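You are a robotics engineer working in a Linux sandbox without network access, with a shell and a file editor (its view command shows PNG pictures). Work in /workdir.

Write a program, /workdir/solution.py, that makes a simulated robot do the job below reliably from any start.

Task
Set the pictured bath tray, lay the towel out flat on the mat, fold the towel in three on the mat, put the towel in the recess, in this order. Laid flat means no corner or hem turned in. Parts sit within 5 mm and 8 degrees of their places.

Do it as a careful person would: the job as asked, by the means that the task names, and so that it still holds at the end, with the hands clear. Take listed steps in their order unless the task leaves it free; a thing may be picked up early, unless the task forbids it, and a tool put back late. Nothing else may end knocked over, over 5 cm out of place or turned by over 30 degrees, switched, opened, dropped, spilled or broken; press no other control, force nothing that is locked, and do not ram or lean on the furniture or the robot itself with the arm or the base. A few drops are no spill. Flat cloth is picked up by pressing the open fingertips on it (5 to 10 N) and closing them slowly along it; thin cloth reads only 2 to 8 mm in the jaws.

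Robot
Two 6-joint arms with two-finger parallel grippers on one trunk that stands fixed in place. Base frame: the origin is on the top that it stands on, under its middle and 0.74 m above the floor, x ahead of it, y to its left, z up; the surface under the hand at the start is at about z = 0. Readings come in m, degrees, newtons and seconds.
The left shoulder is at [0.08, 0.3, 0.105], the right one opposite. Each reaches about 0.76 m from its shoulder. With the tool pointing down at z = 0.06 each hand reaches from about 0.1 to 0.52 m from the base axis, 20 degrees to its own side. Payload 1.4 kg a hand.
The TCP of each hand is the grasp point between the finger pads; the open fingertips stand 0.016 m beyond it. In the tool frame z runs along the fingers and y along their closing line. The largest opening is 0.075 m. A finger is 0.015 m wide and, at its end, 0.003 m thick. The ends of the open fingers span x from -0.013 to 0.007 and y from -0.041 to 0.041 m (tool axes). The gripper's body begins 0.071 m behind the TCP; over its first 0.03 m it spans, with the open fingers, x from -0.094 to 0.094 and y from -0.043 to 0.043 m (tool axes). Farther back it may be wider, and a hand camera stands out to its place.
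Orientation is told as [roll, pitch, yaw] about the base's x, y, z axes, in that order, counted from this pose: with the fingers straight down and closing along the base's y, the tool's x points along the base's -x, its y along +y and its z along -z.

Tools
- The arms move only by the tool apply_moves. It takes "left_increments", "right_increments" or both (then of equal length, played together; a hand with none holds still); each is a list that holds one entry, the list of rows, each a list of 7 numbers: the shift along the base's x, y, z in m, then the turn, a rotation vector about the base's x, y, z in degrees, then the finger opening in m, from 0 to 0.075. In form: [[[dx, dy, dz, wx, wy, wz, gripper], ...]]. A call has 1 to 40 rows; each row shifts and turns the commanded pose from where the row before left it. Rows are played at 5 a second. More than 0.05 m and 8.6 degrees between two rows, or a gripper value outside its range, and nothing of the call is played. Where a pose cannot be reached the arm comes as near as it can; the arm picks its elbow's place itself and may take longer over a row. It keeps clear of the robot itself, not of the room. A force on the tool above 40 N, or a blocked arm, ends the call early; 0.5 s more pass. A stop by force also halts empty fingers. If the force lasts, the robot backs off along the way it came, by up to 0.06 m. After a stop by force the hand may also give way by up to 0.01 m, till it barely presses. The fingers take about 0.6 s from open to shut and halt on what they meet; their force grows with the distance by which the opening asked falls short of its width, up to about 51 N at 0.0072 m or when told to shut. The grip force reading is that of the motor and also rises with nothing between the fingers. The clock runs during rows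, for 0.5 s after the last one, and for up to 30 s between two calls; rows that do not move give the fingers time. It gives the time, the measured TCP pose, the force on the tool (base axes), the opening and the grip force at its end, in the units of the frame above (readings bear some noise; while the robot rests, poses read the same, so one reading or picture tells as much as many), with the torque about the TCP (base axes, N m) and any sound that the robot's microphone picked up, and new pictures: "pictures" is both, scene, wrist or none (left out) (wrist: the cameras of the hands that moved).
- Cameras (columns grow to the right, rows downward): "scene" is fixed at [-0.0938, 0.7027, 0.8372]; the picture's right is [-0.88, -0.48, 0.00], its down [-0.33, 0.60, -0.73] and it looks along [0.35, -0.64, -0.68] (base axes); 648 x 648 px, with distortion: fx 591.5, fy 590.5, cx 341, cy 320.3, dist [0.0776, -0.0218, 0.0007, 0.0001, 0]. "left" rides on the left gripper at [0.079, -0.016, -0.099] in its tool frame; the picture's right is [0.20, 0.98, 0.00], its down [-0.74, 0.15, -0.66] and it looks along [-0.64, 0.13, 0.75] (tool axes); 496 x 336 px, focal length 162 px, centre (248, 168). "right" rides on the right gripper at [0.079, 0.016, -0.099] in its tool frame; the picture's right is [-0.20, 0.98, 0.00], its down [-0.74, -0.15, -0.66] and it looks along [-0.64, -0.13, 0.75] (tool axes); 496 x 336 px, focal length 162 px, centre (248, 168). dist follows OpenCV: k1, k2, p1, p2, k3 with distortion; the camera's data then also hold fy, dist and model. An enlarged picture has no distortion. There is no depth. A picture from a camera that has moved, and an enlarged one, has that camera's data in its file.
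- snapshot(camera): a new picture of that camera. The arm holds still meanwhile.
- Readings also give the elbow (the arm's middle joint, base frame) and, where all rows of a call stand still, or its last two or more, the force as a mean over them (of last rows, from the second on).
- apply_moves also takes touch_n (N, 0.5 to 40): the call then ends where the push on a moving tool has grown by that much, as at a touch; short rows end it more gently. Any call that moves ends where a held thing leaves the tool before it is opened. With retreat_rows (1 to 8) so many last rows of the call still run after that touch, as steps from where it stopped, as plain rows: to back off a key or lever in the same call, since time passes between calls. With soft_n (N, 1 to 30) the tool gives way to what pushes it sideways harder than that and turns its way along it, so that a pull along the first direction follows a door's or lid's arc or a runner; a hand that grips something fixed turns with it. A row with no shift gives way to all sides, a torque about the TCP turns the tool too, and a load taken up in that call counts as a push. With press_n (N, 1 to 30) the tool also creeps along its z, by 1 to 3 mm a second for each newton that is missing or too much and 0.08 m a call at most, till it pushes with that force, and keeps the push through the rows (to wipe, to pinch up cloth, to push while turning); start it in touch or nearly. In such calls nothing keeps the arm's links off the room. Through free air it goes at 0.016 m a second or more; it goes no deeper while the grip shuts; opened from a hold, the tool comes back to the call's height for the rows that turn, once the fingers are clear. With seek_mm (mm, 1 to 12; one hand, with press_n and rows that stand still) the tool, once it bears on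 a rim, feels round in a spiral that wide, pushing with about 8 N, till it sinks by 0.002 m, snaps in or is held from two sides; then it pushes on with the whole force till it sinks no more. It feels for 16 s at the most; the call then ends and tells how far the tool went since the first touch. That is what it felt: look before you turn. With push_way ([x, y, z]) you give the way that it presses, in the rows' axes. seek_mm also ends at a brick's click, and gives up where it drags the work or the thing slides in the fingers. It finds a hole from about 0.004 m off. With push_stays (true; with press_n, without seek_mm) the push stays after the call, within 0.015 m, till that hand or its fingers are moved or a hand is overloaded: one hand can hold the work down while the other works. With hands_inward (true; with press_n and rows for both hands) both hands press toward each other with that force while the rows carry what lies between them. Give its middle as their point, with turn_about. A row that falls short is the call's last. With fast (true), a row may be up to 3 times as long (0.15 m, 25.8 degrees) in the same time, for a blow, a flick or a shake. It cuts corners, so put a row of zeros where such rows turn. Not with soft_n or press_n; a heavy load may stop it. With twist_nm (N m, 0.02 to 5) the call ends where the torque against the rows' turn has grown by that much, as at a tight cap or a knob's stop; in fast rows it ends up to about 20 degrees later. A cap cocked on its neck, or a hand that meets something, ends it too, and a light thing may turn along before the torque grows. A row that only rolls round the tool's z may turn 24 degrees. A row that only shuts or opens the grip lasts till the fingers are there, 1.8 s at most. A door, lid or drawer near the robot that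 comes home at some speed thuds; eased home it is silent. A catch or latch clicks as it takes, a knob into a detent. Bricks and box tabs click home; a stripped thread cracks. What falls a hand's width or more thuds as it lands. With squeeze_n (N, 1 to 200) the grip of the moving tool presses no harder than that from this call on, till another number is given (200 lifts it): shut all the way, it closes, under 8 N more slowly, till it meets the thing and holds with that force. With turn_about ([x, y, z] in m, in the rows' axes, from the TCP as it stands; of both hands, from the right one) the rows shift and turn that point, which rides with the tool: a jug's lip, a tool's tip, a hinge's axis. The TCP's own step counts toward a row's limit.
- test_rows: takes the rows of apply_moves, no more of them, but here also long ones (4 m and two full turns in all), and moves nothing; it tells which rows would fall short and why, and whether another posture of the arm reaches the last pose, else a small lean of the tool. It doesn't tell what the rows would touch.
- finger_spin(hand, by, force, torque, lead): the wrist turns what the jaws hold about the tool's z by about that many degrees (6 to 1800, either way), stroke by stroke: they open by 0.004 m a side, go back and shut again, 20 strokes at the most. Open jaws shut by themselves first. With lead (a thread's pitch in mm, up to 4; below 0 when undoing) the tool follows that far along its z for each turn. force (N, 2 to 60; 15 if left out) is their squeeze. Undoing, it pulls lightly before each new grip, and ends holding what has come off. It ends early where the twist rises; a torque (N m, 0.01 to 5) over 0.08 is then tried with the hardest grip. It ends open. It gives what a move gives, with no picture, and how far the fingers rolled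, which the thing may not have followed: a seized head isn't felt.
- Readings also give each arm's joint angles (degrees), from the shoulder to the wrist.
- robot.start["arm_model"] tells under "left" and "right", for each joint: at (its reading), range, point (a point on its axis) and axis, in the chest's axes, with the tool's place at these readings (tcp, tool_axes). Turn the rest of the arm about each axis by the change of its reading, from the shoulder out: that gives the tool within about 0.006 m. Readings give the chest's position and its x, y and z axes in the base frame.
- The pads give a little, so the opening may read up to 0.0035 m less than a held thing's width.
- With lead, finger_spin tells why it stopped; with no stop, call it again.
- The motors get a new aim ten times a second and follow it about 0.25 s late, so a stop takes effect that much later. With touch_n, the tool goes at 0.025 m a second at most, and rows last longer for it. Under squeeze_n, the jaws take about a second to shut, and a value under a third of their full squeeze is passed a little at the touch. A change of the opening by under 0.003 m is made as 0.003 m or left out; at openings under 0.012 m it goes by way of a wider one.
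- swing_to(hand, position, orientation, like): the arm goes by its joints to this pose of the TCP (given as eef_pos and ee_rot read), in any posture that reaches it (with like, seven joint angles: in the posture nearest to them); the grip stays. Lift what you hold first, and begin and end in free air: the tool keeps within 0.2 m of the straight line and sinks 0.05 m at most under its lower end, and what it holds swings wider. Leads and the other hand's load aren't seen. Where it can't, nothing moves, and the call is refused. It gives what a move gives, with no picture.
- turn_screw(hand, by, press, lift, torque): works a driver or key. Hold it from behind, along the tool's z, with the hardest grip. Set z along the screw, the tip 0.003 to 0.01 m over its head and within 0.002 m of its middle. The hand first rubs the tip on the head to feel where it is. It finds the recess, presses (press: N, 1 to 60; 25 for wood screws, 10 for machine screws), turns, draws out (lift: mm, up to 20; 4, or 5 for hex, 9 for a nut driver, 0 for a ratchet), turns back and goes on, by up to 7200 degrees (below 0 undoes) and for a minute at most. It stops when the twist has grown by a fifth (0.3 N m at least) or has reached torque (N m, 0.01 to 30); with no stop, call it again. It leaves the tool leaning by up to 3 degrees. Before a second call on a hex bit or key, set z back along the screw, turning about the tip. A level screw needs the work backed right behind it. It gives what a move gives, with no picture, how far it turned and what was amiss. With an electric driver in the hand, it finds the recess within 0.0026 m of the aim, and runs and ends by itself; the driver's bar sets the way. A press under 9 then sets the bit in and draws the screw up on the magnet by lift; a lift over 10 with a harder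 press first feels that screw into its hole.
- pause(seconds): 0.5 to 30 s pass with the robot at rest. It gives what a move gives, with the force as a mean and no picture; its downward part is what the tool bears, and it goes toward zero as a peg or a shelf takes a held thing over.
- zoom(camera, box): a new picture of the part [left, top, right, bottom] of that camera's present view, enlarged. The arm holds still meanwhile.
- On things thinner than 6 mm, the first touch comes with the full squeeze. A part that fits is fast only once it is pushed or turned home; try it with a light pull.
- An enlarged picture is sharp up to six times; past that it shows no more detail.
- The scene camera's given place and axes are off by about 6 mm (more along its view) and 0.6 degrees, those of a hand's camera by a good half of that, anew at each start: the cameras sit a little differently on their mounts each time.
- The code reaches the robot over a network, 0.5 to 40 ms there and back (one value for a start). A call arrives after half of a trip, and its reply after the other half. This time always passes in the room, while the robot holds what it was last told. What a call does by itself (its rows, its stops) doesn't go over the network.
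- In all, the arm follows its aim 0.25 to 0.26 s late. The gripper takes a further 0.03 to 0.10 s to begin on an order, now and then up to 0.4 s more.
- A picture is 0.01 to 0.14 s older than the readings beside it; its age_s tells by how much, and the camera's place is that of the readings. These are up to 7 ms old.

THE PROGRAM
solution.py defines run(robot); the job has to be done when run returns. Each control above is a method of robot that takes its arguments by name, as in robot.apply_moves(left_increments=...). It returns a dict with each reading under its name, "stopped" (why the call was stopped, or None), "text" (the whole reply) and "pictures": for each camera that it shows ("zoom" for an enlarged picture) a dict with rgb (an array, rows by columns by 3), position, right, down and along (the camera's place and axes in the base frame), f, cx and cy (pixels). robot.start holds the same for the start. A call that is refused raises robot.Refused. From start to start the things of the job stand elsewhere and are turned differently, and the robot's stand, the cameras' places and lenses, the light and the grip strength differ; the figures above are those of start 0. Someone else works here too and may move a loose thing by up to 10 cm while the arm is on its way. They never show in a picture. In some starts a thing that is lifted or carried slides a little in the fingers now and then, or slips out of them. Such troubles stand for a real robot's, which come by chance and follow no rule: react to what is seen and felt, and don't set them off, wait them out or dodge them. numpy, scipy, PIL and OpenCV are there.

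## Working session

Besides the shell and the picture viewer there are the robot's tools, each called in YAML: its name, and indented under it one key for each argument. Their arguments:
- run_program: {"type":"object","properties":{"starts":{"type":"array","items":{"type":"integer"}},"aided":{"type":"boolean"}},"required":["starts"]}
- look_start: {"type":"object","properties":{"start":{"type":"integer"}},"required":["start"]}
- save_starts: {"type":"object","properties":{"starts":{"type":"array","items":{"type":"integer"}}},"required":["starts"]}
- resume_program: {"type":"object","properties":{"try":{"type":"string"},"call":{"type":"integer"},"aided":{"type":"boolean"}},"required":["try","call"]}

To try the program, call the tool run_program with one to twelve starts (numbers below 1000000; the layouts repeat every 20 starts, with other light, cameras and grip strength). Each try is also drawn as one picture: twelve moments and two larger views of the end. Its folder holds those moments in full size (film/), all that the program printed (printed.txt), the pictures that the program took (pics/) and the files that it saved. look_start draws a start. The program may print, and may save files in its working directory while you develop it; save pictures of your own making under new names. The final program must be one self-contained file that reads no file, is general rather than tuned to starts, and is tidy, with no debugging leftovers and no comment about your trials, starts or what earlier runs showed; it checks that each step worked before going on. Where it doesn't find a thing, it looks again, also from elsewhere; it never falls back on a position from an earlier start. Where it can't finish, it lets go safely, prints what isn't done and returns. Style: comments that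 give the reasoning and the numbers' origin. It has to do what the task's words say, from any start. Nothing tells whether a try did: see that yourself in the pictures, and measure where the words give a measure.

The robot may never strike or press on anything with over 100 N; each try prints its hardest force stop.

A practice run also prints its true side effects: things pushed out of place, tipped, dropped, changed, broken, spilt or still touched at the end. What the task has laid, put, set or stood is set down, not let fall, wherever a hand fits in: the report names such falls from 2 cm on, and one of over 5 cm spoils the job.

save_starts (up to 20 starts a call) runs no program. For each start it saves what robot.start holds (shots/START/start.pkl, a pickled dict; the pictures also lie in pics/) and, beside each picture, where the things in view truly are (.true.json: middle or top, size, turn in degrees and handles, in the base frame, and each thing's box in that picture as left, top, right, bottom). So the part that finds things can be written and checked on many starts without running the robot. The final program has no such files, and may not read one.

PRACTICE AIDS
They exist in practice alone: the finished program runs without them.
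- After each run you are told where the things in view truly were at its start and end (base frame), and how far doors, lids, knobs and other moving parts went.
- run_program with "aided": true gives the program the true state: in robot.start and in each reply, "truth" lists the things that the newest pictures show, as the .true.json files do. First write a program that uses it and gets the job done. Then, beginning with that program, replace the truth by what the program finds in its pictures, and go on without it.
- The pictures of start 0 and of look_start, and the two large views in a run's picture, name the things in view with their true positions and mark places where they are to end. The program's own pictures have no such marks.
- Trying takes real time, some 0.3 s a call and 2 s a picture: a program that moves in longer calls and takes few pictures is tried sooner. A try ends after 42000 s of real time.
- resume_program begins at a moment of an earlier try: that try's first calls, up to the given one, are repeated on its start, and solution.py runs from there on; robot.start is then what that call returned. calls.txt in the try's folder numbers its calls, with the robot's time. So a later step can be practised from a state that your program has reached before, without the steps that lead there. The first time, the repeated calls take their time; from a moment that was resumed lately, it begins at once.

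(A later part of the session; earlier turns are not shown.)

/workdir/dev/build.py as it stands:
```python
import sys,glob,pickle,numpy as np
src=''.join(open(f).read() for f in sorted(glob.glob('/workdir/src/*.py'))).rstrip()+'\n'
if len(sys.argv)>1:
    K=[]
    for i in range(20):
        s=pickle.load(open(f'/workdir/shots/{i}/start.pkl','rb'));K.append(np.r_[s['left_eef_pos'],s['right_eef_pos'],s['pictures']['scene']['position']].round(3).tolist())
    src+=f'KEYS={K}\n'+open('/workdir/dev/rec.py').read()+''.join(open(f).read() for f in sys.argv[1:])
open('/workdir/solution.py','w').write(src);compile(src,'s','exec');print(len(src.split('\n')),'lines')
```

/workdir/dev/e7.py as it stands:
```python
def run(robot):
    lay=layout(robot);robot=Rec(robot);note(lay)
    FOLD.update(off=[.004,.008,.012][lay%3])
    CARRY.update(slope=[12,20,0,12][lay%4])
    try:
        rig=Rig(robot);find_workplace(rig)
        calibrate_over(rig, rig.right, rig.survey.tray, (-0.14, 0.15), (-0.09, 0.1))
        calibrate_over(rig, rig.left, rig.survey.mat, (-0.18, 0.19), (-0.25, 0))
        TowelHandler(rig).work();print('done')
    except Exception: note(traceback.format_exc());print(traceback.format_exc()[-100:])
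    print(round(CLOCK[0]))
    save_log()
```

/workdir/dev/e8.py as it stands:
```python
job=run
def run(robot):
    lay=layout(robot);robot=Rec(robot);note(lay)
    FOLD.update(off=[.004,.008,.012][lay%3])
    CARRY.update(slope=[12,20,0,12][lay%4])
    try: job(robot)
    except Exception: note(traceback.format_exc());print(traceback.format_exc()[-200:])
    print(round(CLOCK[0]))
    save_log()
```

```bash
cd /workdir; ls; wc -l src/*.py dev/rec.py dev/e8.py dev/e7.py dev/build.py; cat src/a_geometry.py
```

```text
dev
pics
runs
shots
solution.py
src
start0
v
   325 src/a_geometry.py
   496 src/b_vision.py
   392 src/c_motion.py
   209 src/d_things.py
   399 src/e_tray.py
   663 src/f_towel.py
    54 src/g_main.py
    49 dev/rec.py
     9 dev/e8.py
    12 dev/e7.py
     8 dev/build.py
  2616 total
import collections
import contextlib
import copy
import functools
import itertools
import math
import re

import cv2
import numpy as np
from scipy import ndimage
from scipy.spatial.distance import cdist
from scipy.spatial.transform import Rotation

# Lengths are in metres and angles in radians unless a name or comment says degrees.
# A pose is a 4x4 matrix in the base frame.
DEG = math.pi / 180
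UP = np.array([0.0, 0.0, 1.0])
FULL_OPEN = 0.075
AJAR = 0.014  # nearly shut fingers hide least from the camera; below 0.012 they move slowly
TIP = 0.016  # the fingertips stand this far beyond the TCP


class Trouble(Exception):
    """A step could not be done; the text says which."""


def excused():
    """For steps of a recovery, which has to go on whether or not they work."""
    return contextlib.suppress(Trouble)


# ---------------------------------------------------------------- geometry

def rot(vector):
    return cv2.Rodrigues(np.asarray(vector, float))[0]


def rotvec(matrix):
    return Rotation.from_matrix(matrix).as_rotvec()


def pose(place, axes=None):
    result = np.eye(4)
    result[:3, 3] = place
    if axes is not None:
        result[:3, :3] = axes
    return result


def flat_pose(x, y, yaw, z=0.0):
    return pose([x, y, z], rot(yaw * UP))


def apply(frame, points):
    return np.asarray(points, float) @ frame[:3, :3].T + frame[:3, 3]


def inverse(frame):
    return pose(-frame[:3, :3].T @ frame[:3, 3], frame[:3, :3].T)


def nudged(frame, step):
    """The pose shifted by step[:3] and turned about its own origin by step[3:] (base axes)."""
    return pose(frame[:3, 3] + step[:3], rot(step[3:]) @ frame[:3, :3])


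def shifted(frame, shift):
    return pose(frame[:3, 3] + shift, frame[:3, :3])


def between(start, end, share):
    turn = rotvec(end[:3, :3] @ start[:3, :3].T)
    return nudged(start, share * np.r_[end[:3, 3] - start[:3, 3], turn])


def norm(vector):
    return float(np.linalg.norm(vector))


def unit(vector):
    return np.asarray(vector, float) / max(norm(vector), 1e-12)


def heading(vector):
    return math.atan2(vector[1], vector[0])


def level(angle):
    return np.array([math.cos(angle), math.sin(angle), 0.0])


def wrap(angle, period=2 * math.pi):
    return (angle + period / 2) % period - period / 2


def tool_axes(yaw, tilt=0.0, toward=None):
    """Fingers down, turned by yaw, then leant by tilt so that they point toward a heading."""
    toward = yaw if toward is None else toward
    return rot(tilt * level(toward - 90 * DEG)) @ rot(yaw * UP) @ np.diag([-1.0, 1.0, -1.0])


def box_corners(xs, ys, zs):
    return np.array(list(itertools.product(xs, ys, zs)), float)


def solid_distance(gaps):
    """Signed distance to a solid from the gaps to its pairs of faces (last axis)."""
    return np.linalg.norm(np.maximum(gaps, 0), axis=-1) + np.minimum(gaps.max(axis=-1), 0)


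def hand_solids(width):
    """Convex parts of the hand in the tool frame: two wedge fingers and the body.

    Tip and body sizes are from the robot's description, the wedges from its pictures."""
    wedge = np.vstack([box_corners((-0.008, 0.007), (0, 0.003), (TIP,)),
                       box_corners((-0.085, 0.007), (0, 0.022), (-0.062, -0.075))])
    fingers = [(wedge + [0, width / 2, 0]) * [1, side, 1] for side in (-1, 1)]
    return fingers + [box_corners((-0.09, -0.003), (-0.043, 0.043), (-0.064, -0.1))]


# Points about 1 cm apart on these solids: on a finger whose inner face is y = 0, and on the body.
FINGER_SKIN = np.array([(x, y, TIP - 0.078 * share) for share in np.linspace(0, 1, 9)
                        for x in np.linspace(-0.008 - 0.077 * share, 0.007, 2 + round(7 * share))
                        for y in (0, 0.003 + 0.019 * share)])
BODY_SKIN = box_corners(np.linspace(-0.09, -0.003, 7), np.linspace(-0.043, 0.043, 7), (-0.064, -0.095))


def as_balls(points):
    return np.column_stack([points, np.zeros(len(points))])


def ball_gaps(balls, others):
    return cdist(balls[:, :3], others[:, :3]) - others[:, 3] - balls[:, 3:]


# ---------------------------------------------------------------- the arm

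class Arm:
    """One arm: base yaw, three pitches, wrist yaw and roll.

    Joint vectors are motor angles. `error` holds what the calibration has learnt of how the
    real arm differs from them, so `hand` and `solve` deal in true poses."""

    # With these motor angles the upper arm stands upright and the tool points along +x.
    STRAIGHT = np.radians([0, 0, 90, 0, 90, 0])
    AXES = np.array([[0, 0, 1], [0, 1, 0], [0, 1, 0], [0, 1, 0], [0, 0, 1], [1, 0, 0]], float)
    # One sigma of the unknowns: joint zeros (the description's 2 to 6 degrees), sag per N m
    # of four joints, the camera's seat (shift, turn) and the arm's foot (shift, lean).
    ERROR_SIGMA = np.r_[[2.5 * DEG] * 6, np.radians([0.3, 0.3, 1.0, 1.0]),
                        [0.0035] * 3, [0.4 * DEG] * 3, [0.0015] * 3, [0.2 * DEG] * 2]

    def __init__(self, name, start):
        self.name = name
        model = start["arm_model"][name]
        self.used = [i for i, axis in enumerate(model["axis"]) if any(axis)]
        self.limits = np.radians(model["range"])[self.used]
        frame, points, axes = pose(start["chest position"]), [], []
        for i, angle in zip(self.used, self.STRAIGHT):
            axis, point = unit(model["axis"][i]), np.array(model["point"][i])
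            points.append(apply(frame, point))
            axes.append(frame[:3, :3] @ axis)
            turn = rot(axis * (angle - model["at"][i] * DEG))
            frame = frame @ pose(point - turn @ point, turn)
        self.signs = np.sign(np.sum(np.array(axes) * self.AXES, axis=1))
        points[4] = points[5] = np.array([points[4][0], points[0][1], points[5][2]])  # where both axes cross
        self.foot = points[0]
        self.base = np.array([[*self.foot[:2], z, 0.052] for z in (0.03, 0.1)])  # as balls
        self.links = np.diff(points + [apply(frame, model["tcp"])], axis=0) * [1, 0, 1]
        self.error = np.zeros(len(self.ERROR_SIGMA))
        self.margin = 0.0  # extra room from the robot's own parts, once its guard has stopped the arm
        # Friction stops each joint about this far short of its command.
        self.lag = np.radians([0.33, 0.8, 0.9, 0.45, 0.4, 0.7])
        self.read(start)
        self.command = self.q.copy()
        self.grip = min(self.width, FULL_OPEN)
        self.mount = inverse(self.chain(self.q)[0]) @ camera_pose(start["pictures"][name])

    def read(self, reply):
        axes = Rotation.from_euler("xyz", reply[self.name + "_ee_rot"], degrees=True).as_matrix()
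        self.read_pose(pose(reply[self.name + "_eef_pos"], axes @ tool_axes(0)),
                       np.radians(reply[self.name + "_joint angles"])[self.used])
        self.width = reply[self.name + "_gripper_width"]

    def read_pose(self, tool, rough):
        """Poses are read ten times finer than the joints, so the angles are taken from them."""
        fine = self.unchain(tool)
        self.q = fine if fine is not None and np.abs(fine - rough).max() < 2 * DEG else rough

    def chain(self, q):
        """Tool pose, joint points and joint axes of a perfect arm."""
        axes, place, points, hinges = np.eye(3), self.foot, [], []
        for axis, link, sign, angle in zip(self.AXES, self.links, self.signs, q - self.STRAIGHT):
            points.append(place)
            hinges.append(sign * axes @ axis)
            axes = axes @ rot(axis * sign * angle)
            place = place + axes @ link
        tool = axes @ np.array([[0, 0, 1.0], [0, 1, 0], [-1, 0, 0]])
        return pose(place, tool), np.array(points), np.array(hinges)

    def unchain(self, tool):
        """The inverse of `chain` with the elbow up, or None."""
        wrist = apply(tool, [self.links[5][2], 0, -self.links[5][0]]) - self.foot
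        swing = heading(wrist)
        along, across, up = rot(-swing * UP) @ tool[:3, 2]
        pitch, yaw = math.atan2(-up, along), math.asin(np.clip(across, -1, 1))
        r = math.hypot(*wrist[:2]) - self.links[0][0] - self.links[3][0] * math.cos(pitch)
        z = wrist[2] - self.links[0][2] + self.links[3][0] * math.sin(pitch)
        upper, fore = norm(self.links[1]), norm(self.links[2])
        cosine = (r * r + z * z - upper * upper - fore * fore) / (2 * upper * fore)
        if abs(cosine) > 1:
            return None
        bend = math.acos(cosine)
        shoulder = math.atan2(r, z) - math.atan2(fore * math.sin(bend), upper + fore * cosine)
        elbow = bend - math.atan2(self.links[2][0], self.links[2][2])
        closing = (rot(swing * UP) @ rot([0, pitch, 0]) @ rot(yaw * UP)).T @ tool[:3, 1]
        angles = [swing, shoulder, elbow, wrap(pitch - shoulder - elbow), yaw,
                  math.atan2(closing[2], closing[1])]
        return self.STRAIGHT + self.signs * angles

    def load(self, q):
        """Rough gravity torque (N m) on the three pitches and the wrist yaw; sag grows with it."""
        _, shoulder, elbow, wrist, yaw, _ = (q - self.STRAIGHT) * self.signs
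        pitch = shoulder + elbow + wrist
        hand = 1.5 * math.cos(pitch) * math.cos(yaw)
        fore = hand + 5.0 * math.cos(shoulder + elbow - 0.24)
        return np.array([fore + 8.3 * math.sin(shoulder), fore, hand,
                         -self.signs[4] * math.sin(pitch) * math.sin(yaw)])

    def slip(self, q):
        """True joint angles less the motors' angles."""
        return self.error[:6] + np.r_[0, self.error[6:10] * self.load(q), 0]

    def stand(self):
        """Shift and lean of the whole arm about its foot."""
        lean = rot(np.r_[self.error[19:21], 0])
        return pose(self.foot + self.error[16:19] - lean @ self.foot, lean)

    def hand(self, q=None):
        q = self.q if q is None else q
        return self.stand() @ self.chain(q + self.slip(q))[0]

    def camera(self, q=None):
        return self.hand(q) @ nudged(self.mount, self.error[10:16])

    def camera_slopes(self, q):
        """How the camera shifts and turns with each entry of `error`."""
        tool, points, hinges = self.chain(q + self.slip(q))
        eye = apply(tool, self.mount[:3, 3])
        joints = np.vstack([np.cross(hinges, eye - points).T, hinges.T])
        lean = np.vstack([np.cross(np.eye(3)[:2], eye - self.foot).T, np.eye(3)[:, :2]])
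        return np.hstack([joints, joints[:, 1:5] * self.load(q), np.kron(np.eye(2), tool[:3, :3]),
                          np.eye(6)[:, :3], lean])

    def solve(self, tool, margin=2.5 * DEG):
        """Motor angles that put the real hand at this pose, or None."""
        true = self.unchain(inverse(self.stand()) @ tool)
        if true is None:
            return None
        q = true - self.slip(true - self.slip(true))
        # A nearly straight elbow (14 degrees) makes the joints race, so it counts as a limit.
        inside = (q > self.limits[:, 0] + margin).all() and (q < self.limits[:, 1] - margin).all()
        return q if inside and q[2] > 28 * DEG else None

    def bearing(self, place):
        return heading(np.asarray(place[:2]) - self.foot[:2])

    def links_as_balls(self, q):
        """Balls (x, y, z, radius) round the camera with its stalk, the motors and the links."""
        tool, joints, hinges = self.chain(q + self.slip(q))
        eye = self.mount[:3, 3]
        local = [[*(eye + [0.003, 0, -0.004]), 0.019], [*(eye * [0.65, 1, 1.08]), 0.012],
                 [*(eye * [0.3, 1, 1.08]), 0.012], [-0.044, 0, -0.125, 0.04]]
        balls = [[*apply(tool, ball[:3]), ball[3]] for ball in local]
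        balls += [[*joints[4], 0.04], [*(joints[4] + 0.06 * self.signs[4] * hinges[4]), 0.037]]
        for a, b in zip(joints[1:3], joints[2:4]):
            balls += [[*(a + share * (b - a)), 0.048] for share in (0.25, 0.5, 0.75, 1)]
        return np.array(balls)

    def own_gap(self, q):
        """How far the hand is from being stopped at its own foot or upper arm.

        The robot's guard keeps 20 mm from the balls round the foot, and 3 mm from those of the arm."""
        links = self.links_as_balls(q)
        hand = np.vstack([as_balls(apply(self.hand(q), np.vstack([BODY_SKIN, FINGER_SKIN]))), links[:6]])
        return min(ball_gaps(hand, self.base).min() - 0.02, ball_gaps(hand, links[6:10]).min() - 0.003) - self.margin

    def bulk(self, q):
        """The whole arm as a few balls."""
        hand = apply(self.hand(q), [[-0.005, 0, -0.01], [-0.045, 0, -0.075]])
        return np.vstack([np.column_stack([hand, [0.045, 0.068]]), self.links_as_balls(q)])

    def aims(self, path):
        """Commands for a path of postures: each joint is sent past its aim by its friction's lag."""
        place, commands = self.q, [self.command]
        for q in path:
            moves = abs(q - place) > 0.06 * DEG
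            commands.append(np.where(moves, q + self.lag * np.sign(q - place), commands[-1]))
            place = np.where(moves, q, place)
        return commands

    def anchor(self, before, commands):
        """Infer the standing command from where the joints came to rest, as it cannot be read.

        A joint that was last sent one way lags on that side; without known commands (after
        a stop or a press) its own movement tells the side."""
        if commands is None:
            side = np.where(abs(self.q - before) > 0.15 * DEG, np.sign(self.q - before), 0)
        else:
            side = np.zeros(6)
            for step in np.diff(commands, axis=0):
                side = np.where(step != 0, np.sign(step), side)
        self.command = self.q + np.where(side != 0, side * self.lag, np.clip(self.command - before, -self.lag, self.lag))

    def rows(self, commands, grips):
        tools = [self.chain(q)[0] for q in commands]
        return [[*(b[:3, 3] - a[:3, 3]), *(rotvec(b[:3, :3] @ a[:3, :3].T) / DEG), grip]
                for a, b, grip in zip(tools, tools[1:], grips)]


def camera_pose(picture):
    u, _, v = np.linalg.svd(np.array([picture["right"], picture["down"], picture["along"]]).T)
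    return pose(picture["position"], u @ v)
```

```bash
cd /workdir; cat src/b_vision.py
```

```text
# ---------------------------------------------------------------- pictures

BALL = np.array([unit(way) for way in itertools.product((-1, 0, 1), repeat=3) if any(way)])


class View:
    """A picture with the pose of its camera and a mask of what the own hand hides."""

    def __init__(self, picture, frame, casts=None):
        """`casts` collects the table's hue as this camera has shown it so far."""
        self.frame = frame
        self.rgb = np.asarray(picture["rgb"])
        self.size = np.array(self.rgb.shape[1::-1])
        self.focal = np.array([picture["f"], picture.get("fy", picture["f"])])
        self.centre = np.array([picture["cx"], picture["cy"]])
        self.dist = picture.get("dist")
        self.smooth = cv2.GaussianBlur(self.rgb.astype(np.float32), (0, 0), 0.7)
        self.white = self.find_white([] if casts is None else casts)
        self.hidden = np.zeros(self.rgb.shape[:2], np.float32)
        self.fitted = False  # whether tray or mat have confirmed the pose
        self.maps = {}

    def find_white(self, casts):
        """The table's colour: its hue is the commonest bright and nearly grey one, and stays
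        with the camera; its brightness follows each picture's exposure."""
        pixels = self.smooth[::3, ::3].reshape(-1, 3)
        pixels = pixels[(pixels.max(axis=1) < 245) & (pixels[:, 1] > 110)]
        hues = tint(pixels, np.ones(3))[:, :2]
        counts, reds, blues = np.histogram2d(*hues.T, (30, 34), ((-0.1, 0.2), (-0.32, 0.02)), weights=pixels[:, 1] ** 3)
        red, blue = np.unravel_index(ndimage.gaussian_filter(counts, 1.2).argmax(), counts.shape)
        if counts.any() and len(casts) < 7:
            casts.append([reds[red] + 0.005, blues[blue] + 0.005])
        red, blue = np.median(casts, axis=0) if casts else (0.04, -0.14)
        table = pixels[np.linalg.norm(hues - [red, blue], axis=1) < 0.04, 1]
        green = np.clip(np.percentile(table, 65), 150, 220) if len(table) > 200 else 178.0
        return (green + 6) * np.exp([red, 0, blue]) - 6

    def at(self, frame):
        other = copy.copy(self)
        other.frame = frame
        return other

    @property
    def eye(self):
        return self.frame[:3, 3]

    def depth(self, points):
        return (np.asarray(points) - self.eye) @ self.frame[:3, 2]

    def project(self, points):
        local = (np.asarray(points) - self.eye) @ self.frame[:3, :3]
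        flat = local[..., :2] / np.maximum(local[..., 2:], 1e-3)
        if self.dist is not None:  # the tangential terms are below a tenth of a pixel
            square = np.minimum(np.sum(flat * flat, axis=-1, keepdims=True), 1.5)
            flat = flat * (1 + square * (self.dist[0] + square * (self.dist[1] + square * self.dist[4])))
        return flat * self.focal + self.centre

    def on_plane(self, pixels, z):
        """Where the pixels' rays meet a level plane (for cameras without distortion)."""
        flat = (np.asarray(pixels, float) - self.centre) / self.focal
        rays = np.concatenate([flat, np.ones_like(flat[..., :1])], axis=-1) @ self.frame[:3, :3].T
        return self.eye + rays * (z - self.eye[2]) / np.minimum(rays[..., 2:], -1e-3)

    def sample(self, pixels, image=None):
        image = self.smooth if image is None else image
        grid = np.clip(pixels - 0.5, -9, 9999).astype(np.float32).reshape(-1, pixels.shape[-2], 2)
        values = cv2.remap(image, grid, None, cv2.INTER_LINEAR, borderMode=cv2.BORDER_REPLICATE)
        return values.reshape(pixels.shape[:-1] + image.shape[2:])

    def shows(self, pixels):
        inside = ((pixels > 1) & (pixels < self.size - 1)).all(axis=-1)
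        return inside & (self.sample(pixels, self.hidden) < 0.1)

    def hide(self, points, rim=0.002):
        """Mask a convex solid, with a rim for the error of its place."""
        if self.depth(points).min() > 0.005:
            hull = cv2.convexHull(np.clip(self.project(points) - 0.5, -9999, 9999).round().astype(np.int32))
            cv2.fillConvexPoly(self.hidden, hull, 1.0)
            thickness = 2 * rim * self.focal[0] / self.depth(points).mean()
            cv2.polylines(self.hidden, [hull], True, 1.0, max(1, round(thickness)))

    def hide_balls(self, balls):
        for *centre, radius in balls:
            if self.depth(centre) > 1.3 * radius:
                self.hide(centre + radius * BALL)

    def tint(self, pixels):
        return tint(self.sample(pixels), self.white)

    def looks(self, likeness):
        """How much each pixel looks like a material."""
        if likeness not in self.maps:
            self.maps[likeness] = likeness(tint(self.smooth, self.white)).astype(np.float32)
        return self.maps[likeness]

    def without(self, solids):
        """A copy in which these convex solids are masked too."""
        other = copy.copy(self)
        other.hidden = self.hidden.copy()
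        for points in solids:
            other.hide(points)
        return other

    def telling(self, pixels):
        """Where the colour says something: not hidden, not burnt out, and not as dark as a motor."""
        colours = self.sample(pixels)
        return self.shows(pixels) & (colours.max(axis=-1) < 250) & (colours[..., 1] > 0.3 * self.white[1])


def tint(rgb, white):
    """Log red/green, log blue/green and log brightness against the table's colour; then the raw green.

    The first two hardly change in shadow or with the camera's colour cast."""
    red, green, blue = np.moveaxis(np.log((rgb + 6.0) / (white + 6.0)), -1, 0)
    return np.stack([red - green, blue - green, green, rgb[..., 1]], axis=-1)


def above(value, limit, softness):
    return np.clip((value - limit) / (2 * softness) + 0.5, 0, 1)


def warmth(t):
    return t[..., 0] - t[..., 1]


def lightness(t):
    return t[..., 2]


def blueness(t):
    """Log blue/green, less the yellowness that shadows have here."""
    return t[..., 1] - 0.1 * np.minimum(t[..., 2], 0)


# How much a tint looks like each material, from 0 to 1. The limits lie between the tints that
# these materials and their usual backgrounds have in light and in shade.

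def like_wood(t):
    return above(warmth(t), 0.35, 0.12) * above(t[..., 0], 0.0, 0.05)


def like_mat(t):
    return above(-t[..., 0], 0.17, 0.06) * above(-t[..., 1], -0.16, 0.05)


def like_towel(t):
    return above(t[..., 1], 0.17, 0.06) * above(t[..., 1] - t[..., 0], 0.26, 0.08)


def like_teal(t):
    return above(-t[..., 0], 0.42, 0.12) * above(t[..., 1] - 0.4 * t[..., 0], 0.05, 0.08)


def like_green(t):
    return above(-t[..., 0], 0.3, 0.08) * above(-t[..., 1] + 0.3 * t[..., 0], 0.02, 0.07)


def like_purple(t):
    return above(t[..., 0], 0.12, 0.06) * above(t[..., 1], 0.18, 0.1)


def like_card(t):
    return above(t[..., 0], 0.11, 0.04) * above(-t[..., 1], 0.25, 0.08) * above(-t[..., 2], 0.2, 0.15)


def like_soap(t):
    yellow = above(-blueness(t), 0.11, 0.05) * above(t[..., 2] - t[..., 1], -0.6, 0.2)
    burnt_out = above(t[..., 3], 243, 7)
    return np.maximum(yellow, burnt_out) * above(t[..., 0], -0.2, 0.05) * above(-t[..., 0] - 0.25 * t[..., 1], -0.06, 0.03)


def like_slate(t):
    cool = blueness(t) - t[..., 0]
    grey_blue = above(cool, 0.09, 0.04) * above(-blueness(t), -0.24, 0.04) * above(t[..., 0], -0.3, 0.06)
    return np.maximum(grey_blue, like_black(t))


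def like_black(t):
    return above(-t[..., 2], 1.0, 0.3) * above(-abs(t[..., 0]), -0.25, 0.08) * above(-t[..., 1], -0.2, 0.08)


def like_pale(t):
    return above(-np.hypot(t[..., 0], blueness(t)), -0.14, 0.05) * above(t[..., 2], -0.9, 0.25)


def like_clutter(t):
    """Any colour but those of the grey table and of the blue strip that the robot stands on."""
    strip = np.hypot(t[..., 0] + 0.15, blueness(t) - 0.28)
    return above(np.minimum(np.hypot(t[..., 0], blueness(t)), strip), 0.2, 0.04)


def table_grid(x_range, y_range, step):
    """Points on the table; the first index runs along x, the second along y."""
    x, y = np.meshgrid(np.arange(*x_range, step), np.arange(*y_range, step), indexing="ij")
    return np.stack([x, y, np.zeros_like(x)], axis=-1)


# ---------------------------------------------------------------- fitting models to edges

# A kind of edge is a function of the tints inside and outside it. It gives how well they fit,
# and whether the picture gets brighter (1), darker (-1) or changes in any way (0) going outward.

def wood_ends(inner, outer):
    return (warmth(inner) > 0.2) & (warmth(inner) > warmth(outer) + 0.13), 0


def wood_darkens(inner, outer):
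    return warmth(inner) > 0.2, -1


def hollow_ends(inner, outer):
    return (warmth(inner) > 0.15) & (warmth(outer) > 0.15), 1


def mat_ends(inner, outer):
    return (inner[..., 0] < -0.12) & (outer[..., 0] > inner[..., 0] + 0.06), 0


@functools.cache
def material_ends(likeness):
    def kind(inner, outer):
        inside = likeness(inner)
        return 0.25 + 0.3 * inside + 0.45 * np.maximum(inside - likeness(outer), 0), 0
    return kind


def find_edges(view, pixels, normals, kinds, reach):
    """For each sample, the offset along its normal to the best edge within its reach (or NaN)."""
    span = math.ceil(reach.max()) + 2
    steps = np.arange(-span, span + 0.1, 0.5)
    line = pixels[:, None] + steps[None, :, None] * normals[:, None]
    along = normals[:, None, ::-1] * [1, -1]
    colours = sum(view.sample(line + k * along) for k in (-1, 0, 1)) / 3
    steps = steps[4:-4]
    change, tints = colours[:, 5:-3] - colours[:, 3:-5], tint(colours, view.white)
    slope, fitting = np.linalg.norm(change, axis=2), np.zeros(change.shape[:2])
    for kind in set(kinds):
        rows = kinds == kind
        fitting[rows], sign = kind(tints[rows, :-8], tints[rows, 8:])
        if sign:
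            slope[rows] = sign * change[rows].sum(axis=2) / math.sqrt(3)
    fitting *= (slope >= np.roll(slope, 1, axis=1)) & (slope >= np.roll(slope, -1, axis=1))
    fitting *= view.shows(line[:, 4:-4]) & (abs(steps) < reach[:, None])
    # Grain grows with the root of the brightness; beyond 3 times the grain, nearness counts more.
    strength = slope / np.sqrt(colours[:, 4:-4].mean(axis=2) + 10)
    score = np.minimum(strength, 2.4 + 0.2 * strength) * np.exp(-0.7 * (steps / reach[:, None]) ** 2) * fitting
    rows, best = np.arange(len(pixels)), np.clip(score.argmax(axis=1), 1, len(steps) - 2)
    before, peak, after = slope[rows, best - 1], slope[rows, best], slope[rows, best + 1]
    offsets = steps[best] + 0.25 * (before - after) / np.minimum(before - 2 * peak + after, -1e-6)
    return np.where(score[rows, best] > 0.5, offsets, np.nan)


def slopes_of(function, x):
    value = function(x)
    return value, np.stack([(function(x + 1e-6 * e) - value) / 1e-6 for e in np.eye(len(x))], axis=-1)


def fit_edges(model, prior, start=None, doubt=1.0):
    """Fit unknowns x (mean zero, covariance `prior`) so that a model's edges lie on the pictures'.

    model(x) yields (view, pixels_of, normals, kinds, pixels per metre) for each picture.
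    The search narrows round by round from `doubt` times the prior's spread. Returns x, its
    covariance and the number of samples in view and of those that found their edge."""
    x = np.zeros(len(prior)) if start is None else start.copy()
    pull, covariance, count, found = np.linalg.inv(prior), prior, 0, 0
    for share in (1.0, 0.6, 0.3, 0.1, 0.0):
        parts, count = [], 0
        for view, pixels_of, normals, kinds, scale in model(x):
            pixels, slopes = slopes_of(pixels_of, x)
            keep = view.shows(pixels) if len(pixels) else np.zeros(0, bool)
            if not keep.any():
                continue
            slopes = np.einsum("ni,nij->nj", normals, slopes)[keep]
            # Edges are good to a quarter of a pixel and the models to a quarter of a millimetre.
            noise = np.hypot(0.25, 0.00025 * scale[keep])
            spread = doubt * share * np.sqrt(np.einsum("ni,ij,nj->n", slopes, prior, slopes))
            reach = np.minimum(2.5 * spread + 1 + 3.5 * noise, 30)
            offsets = find_edges(view, pixels[keep], normals[keep], kinds[keep], reach)
            good = np.isfinite(offsets)
            parts.append(np.column_stack([offsets, noise, reach, slopes])[good])
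            count += keep.sum()
        data = np.vstack(parts) if parts else np.zeros((0, 3 + len(x)))
        offsets, noise, reach, slopes = data[:, 0], data[:, 1], data[:, 2], data[:, 3:]
        step = np.zeros(len(x))
        for tolerance in (1.0, 0.5, 0.3, 0.2, 0.15, 0.15):
            misses = offsets - slopes @ step
            # Neighbouring samples err together, so each counts as a ninth of a measurement.
            weights = 1 / (1 + (misses / np.maximum(noise, tolerance * reach)) ** 2) / (3 * noise) ** 2
            covariance = np.linalg.inv(pull + slopes.T @ (weights[:, None] * slopes))
            step = covariance @ (slopes.T @ (weights * offsets) - pull @ x)
        x = x + step
        found = int(np.sum(abs(offsets - slopes @ step) < 2.5 * noise))
    return x, covariance, int(count), found


def outward(view, points, tangents):
    """Outward picture normals of an outline that runs anticlockwise seen from above."""
    along = view.project(points + 1e-4 * tangents) - view.project(points)
    along /= np.linalg.norm(along, axis=1, keepdims=True) + 1e-12
    return along[:, ::-1] * [-1, 1]


# ---------------------------------------------------------------- tray and mat

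# The tray in its own frame: x along its length toward the mouthwash hole, y toward the recess.
# Outer sizes are the product's; the hollows were measured in enlarged pictures.
TRAY_HALF = np.array([0.175, 0.125])
TRAY_TOP = 0.024
ROW_Y = -0.072
HOLE_X = {"mouthwash": 0.1365, "lotion": 0.0743, "bath oil": 0.012, "tub": -0.0582}
POCKET_X, POCKET_HALF = -0.135, np.array([0.027, 0.0382])
RECESS_Y, RECESS_HALF, RECESS_FLOOR = 0.049, np.array([0.1667, 0.0677]), 0.006
WALL_X = 0.41  # the wall behind the tray
# The corners of the instruction card, which leans back behind the tray's far end.
CARD = np.vstack([box_corners((0.18, 0.29), (-0.16, 0.23), (0,)), box_corners((0.287,), (-0.16, 0.23), (0.275,))])
MAT_HALF = 0.185


def rectangle(centre, half, z, step, trim):
    """Points and tangents along a rectangle, anticlockwise, leaving out its rounded corners."""
    corners = np.asarray(centre) + np.asarray(half) * [[-1, -1], [1, -1], [1, 1], [-1, 1]]
    rows = []
    for a, b in zip(corners, np.roll(corners, -1, axis=0)):
        way = unit(b - a)
        rows += [[*(a + s * way), z, *way, 0] for s in np.arange(trim, norm(b - a) - trim, step)]
    return np.array(rows)


def circle(centre, radius, z, count):
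    turn = np.linspace(0, 2 * math.pi, count, endpoint=False)
    cos, sin = np.cos(turn), np.sin(turn)
    return np.column_stack([centre[0] + radius * cos, centre[1] + radius * sin, z + 0 * cos, -sin, cos, 0 * cos])


# The hollows have a 2 mm chamfer; its lower edge is the one that shows.
TRAY_RIM = rectangle((0, 0), TRAY_HALF, TRAY_TOP - 0.0004, 0.006, 0.008)
TRAY_HOLLOWS = np.vstack(
    [rectangle((0, RECESS_Y), RECESS_HALF, TRAY_TOP - 0.002, 0.006, 0.008),
     rectangle((POCKET_X, ROW_Y), POCKET_HALF, TRAY_TOP - 0.002, 0.004, 0.004)]
    + [circle((x, ROW_Y), 0.0216 if name == "tub" else 0.0163, TRAY_TOP - 0.002, 20)
       for name, x in HOLE_X.items()])
MAT_RIM = rectangle((0, 0), (MAT_HALF, MAT_HALF), 0.0, 0.006, 0.016)


def inside_rectangle(points, place, half):
    """Distance inside (positive) a rectangle at place = (x, y, yaw)."""
    local = apply(inverse(flat_pose(*place)), points)
    return np.min(half - abs(local[..., :2]), axis=-1)


def card_clearance(points, tray):
    """Rough distance to the instruction card."""
    x, y, z = np.moveaxis(apply(inverse(tray), points), -1, 0)
    gaps = np.stack([0.93 * (0.18 + 0.39 * z - x), abs(y - 0.035) - 0.195, z - 0.275], axis=-1)
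    return solid_distance(gaps)


class Survey:
    """A Kalman filter over both arms' errors and the places of tray and mat.

    Every hand picture that shows some of their edges improves it, and gets its own exact pose."""

    # What the arm model leaves unexplained in one picture, and how far the tray may creep.
    PICTURE_NOISE = np.r_[[0.0009] * 3, [0.17 * DEG] * 3, 0.0002, 0.0002, 0.03 * DEG, [1e-5] * 3]

    def __init__(self, arms, tray, mat):
        self.arms = arms
        self.places = np.r_[tray, mat]
        # The scene camera's 6 mm and 0.6 degrees make about 2 cm on the table.
        sigma = np.r_[Arm.ERROR_SIGMA, Arm.ERROR_SIGMA, [0.02, 0.02, 3 * DEG] * 2]
        self.covariance = np.diag(sigma ** 2)

    @property
    def tray(self):
        return flat_pose(*self.places[:3])

    @property
    def mat(self):
        return flat_pose(*self.places[3:])

    def doubt_tray(self):
        """Forget how exactly the tray's place was known."""
        self.covariance[-6:-3, -6:-3] += np.diag([0.03, 0.03, 8 * DEG]) ** 2

    def locate(self, view, arm, q):
        """The camera's pose as fitted to tray and mat, and whether the fit is sound."""
        count = len(Arm.ERROR_SIGMA)
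        slopes = np.zeros((12, len(self.covariance)))
        first = self.arms.index(arm) * count
        slopes[:6, first:first + count] = arm.camera_slopes(q)
        slopes[6:, -6:] = np.eye(6)
        prior = slopes @ self.covariance @ slopes.T + np.diag(self.PICTURE_NOISE ** 2)
        vague = np.sqrt(np.diag(prior)[[0, 1, 2, 6, 7, 9, 10]].max()) > 0.03 or self.spread(view, prior) > 5
        start = self.fit_areas(view, prior) if vague else None
        doubt = min(1.0, 3 / max(self.spread(view, prior), 1e-6)) if vague else 1.0
        x, covariance, seen, found = fit_edges(lambda x: [self.edges(view, x)], prior, start, doubt)
        pull = np.linalg.inv(prior)
        # 45 is far out for a chi-square of 12 degrees of freedom.
        if found < 25 or found < 0.35 * seen or x @ pull @ x > 45:
            return view.frame, False
        gain = self.covariance @ slopes.T @ pull
        change = gain @ x
        self.covariance = self.covariance - gain @ (prior - covariance) @ gain.T
        for k, each in enumerate(self.arms):
            each.error = each.error + change[k * count:(k + 1) * count]
        # Hand back the pose as measured against the tray's filtered place.
        fitted = flat_pose(*(self.places[:3] + x[6:9]))
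        self.places = self.places + change[-6:]
        return self.tray @ inverse(fitted) @ nudged(view.frame, x[:6]), True

    def spread(self, view, prior):
        """How far off the expected edges may be, in pixels of a whole picture."""
        _, pixels_of, normals, _, _ = self.edges(view, np.zeros(12))
        pixels, slopes = slopes_of(pixels_of, np.zeros(12))
        keep = view.shows(pixels) if len(pixels) else []
        slopes = np.einsum("ni,nij->nj", normals, slopes)[keep]
        if not len(slopes):
            return 0.0
        spreads = np.sqrt(np.einsum("ni,ij,nj->n", slopes, prior, slopes))
        return float(np.percentile(spreads, 80)) * min(1.0, 170 / view.focal[0])

    def edges(self, view, x):
        seen = view.at(nudged(view.frame, x[:6]))
        tray, mat = flat_pose(*(self.places[:3] + x[6:9])), flat_pose(*(self.places[3:] + x[9:]))
        samples = np.vstack([TRAY_RIM, TRAY_HOLLOWS, MAT_RIM])
        on_mat = (np.arange(len(samples)) >= len(samples) - len(MAT_RIM))[:, None]
        points = np.where(on_mat, apply(mat, samples[:, :3]), apply(tray, samples[:, :3]))
        tangents = np.where(on_mat, samples[:, 3:] @ mat[:3, :3].T, samples[:, 3:] @ tray[:3, :3].T)
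        sight = seen.eye - points
        facing = np.sum(np.cross(tangents, UP) * sight, axis=1) > 0
        kinds = np.where(on_mat[:, 0], mat_ends, hollow_ends)
        kinds[:len(TRAY_RIM)] = np.where(facing[:len(TRAY_RIM)], wood_darkens, wood_ends)
        # The tray hides the mat's rim behind it, and the card stands on a part of it.
        grazing = points + sight * (TRAY_TOP + 0.003) / np.maximum(sight[:, 2:], 1e-3)
        covered = inside_rectangle(grazing, self.places[:3] + x[6:9], TRAY_HALF) > -0.002
        covered |= card_clearance(points, tray) < 0.004
        keep = (seen.depth(points) > 0.02) & ~(on_mat[:, 0] & covered)
        local, on_mat = samples[keep, :3], on_mat[keep]

        def pixels_of(x):
            placed = np.where(on_mat, apply(flat_pose(*(self.places[3:] + x[9:])), local),
                              apply(flat_pose(*(self.places[:3] + x[6:9])), local))
            return view.at(nudged(view.frame, x[:6])).project(placed)

        normals = outward(seen, points[keep], tangents[keep])
        return view, pixels_of, normals, kinds[keep], view.focal[0] / seen.depth(points[keep])

    def fit_areas(self, view, prior):
        """A first fit, from afar: lay the tray on the wooden pixels and the mat on the green ones."""
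        pixels = np.stack(np.meshgrid(*[np.arange(3.0, n, 6) for n in view.size]), axis=-1).reshape(-1, 2)
        colours = view.tint(pixels)
        ground = view.on_plane(pixels, 0.0)
        keep = view.telling(pixels) & (like_towel(colours) < 0.5)
        keep &= np.linalg.norm(ground - view.eye, axis=1) < 0.8
        pixels, colours = pixels[keep], colours[keep]
        labels = np.r_[like_wood(colours), like_mat(colours)]
        x, pull = np.zeros(12), np.linalg.inv(prior)

        def depths(x):
            seen = view.at(nudged(view.frame, x[:6]))
            tray = [inside_rectangle(seen.on_plane(pixels, z), self.places[:3] + x[6:9], TRAY_HALF)
                    for z in (0.0, TRAY_TOP)]
            mat = inside_rectangle(seen.on_plane(pixels, 0.0), self.places[3:] + x[9:], MAT_HALF)
            return np.r_[np.maximum(*tray), np.where(tray[1] > 0, np.minimum(mat, -tray[1]), mat)]

        for blur in (0.015, 0.015, 0.012, 0.01, 0.008, 0.006, 0.005, 0.004, 0.003, 0.003):
            depth, slopes = slopes_of(depths, x)
            share = 0.5 + 0.5 * np.tanh(depth / blur / 2)
            slopes = slopes * (share * (1 - share) / blur)[:, None]
            x = x + np.linalg.solve(pull + slopes.T @ slopes, slopes.T @ (labels - share) - pull @ x)
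        return x


def find_rectangle(views, likeness, half, z):
    """(x, y, yaw) of the rectangle of this colour within reach, or None; hidden parts do no harm."""
    step = 0.005
    grid = table_grid((0.0, 0.7), (-0.75, 0.75), step)
    votes, voters = 0.0, 1e-6
    for view in views:
        pixels = view.project(grid + z * UP)
        voting = view.telling(pixels) & (view.depth(grid) > 0.02)
        votes, voters = votes + voting * likeness(view.tint(pixels)), voters + voting
    mask = np.minimum(2 * votes / voters, 1).astype(np.float32)
    reach = step * math.ceil((norm(half) + 0.04) / step)
    patch = table_grid((-reach, reach + step / 2), (-reach, reach + step / 2), step)
    best = (0.4 * 4 * half[0] * half[1] / step ** 2, None)  # at least 40 % of it must show
    for yaw in np.radians(np.arange(-90, 90, 3) if half[0] != half[1] else np.arange(-45, 45, 3)):
        depth = inside_rectangle(patch, (0, 0, yaw), half)
        kernel = np.where(depth > 0, 1.0, -1.0 * (depth > -0.03)).astype(np.float32)
        score = cv2.filter2D(mask, -1, kernel, borderType=cv2.BORDER_CONSTANT)
        cell = np.unravel_index(score.argmax(), score.shape)
        if score[cell] > best[0]:
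            best = (score[cell], np.r_[grid[cell][:2], yaw])
    return best[1]
```

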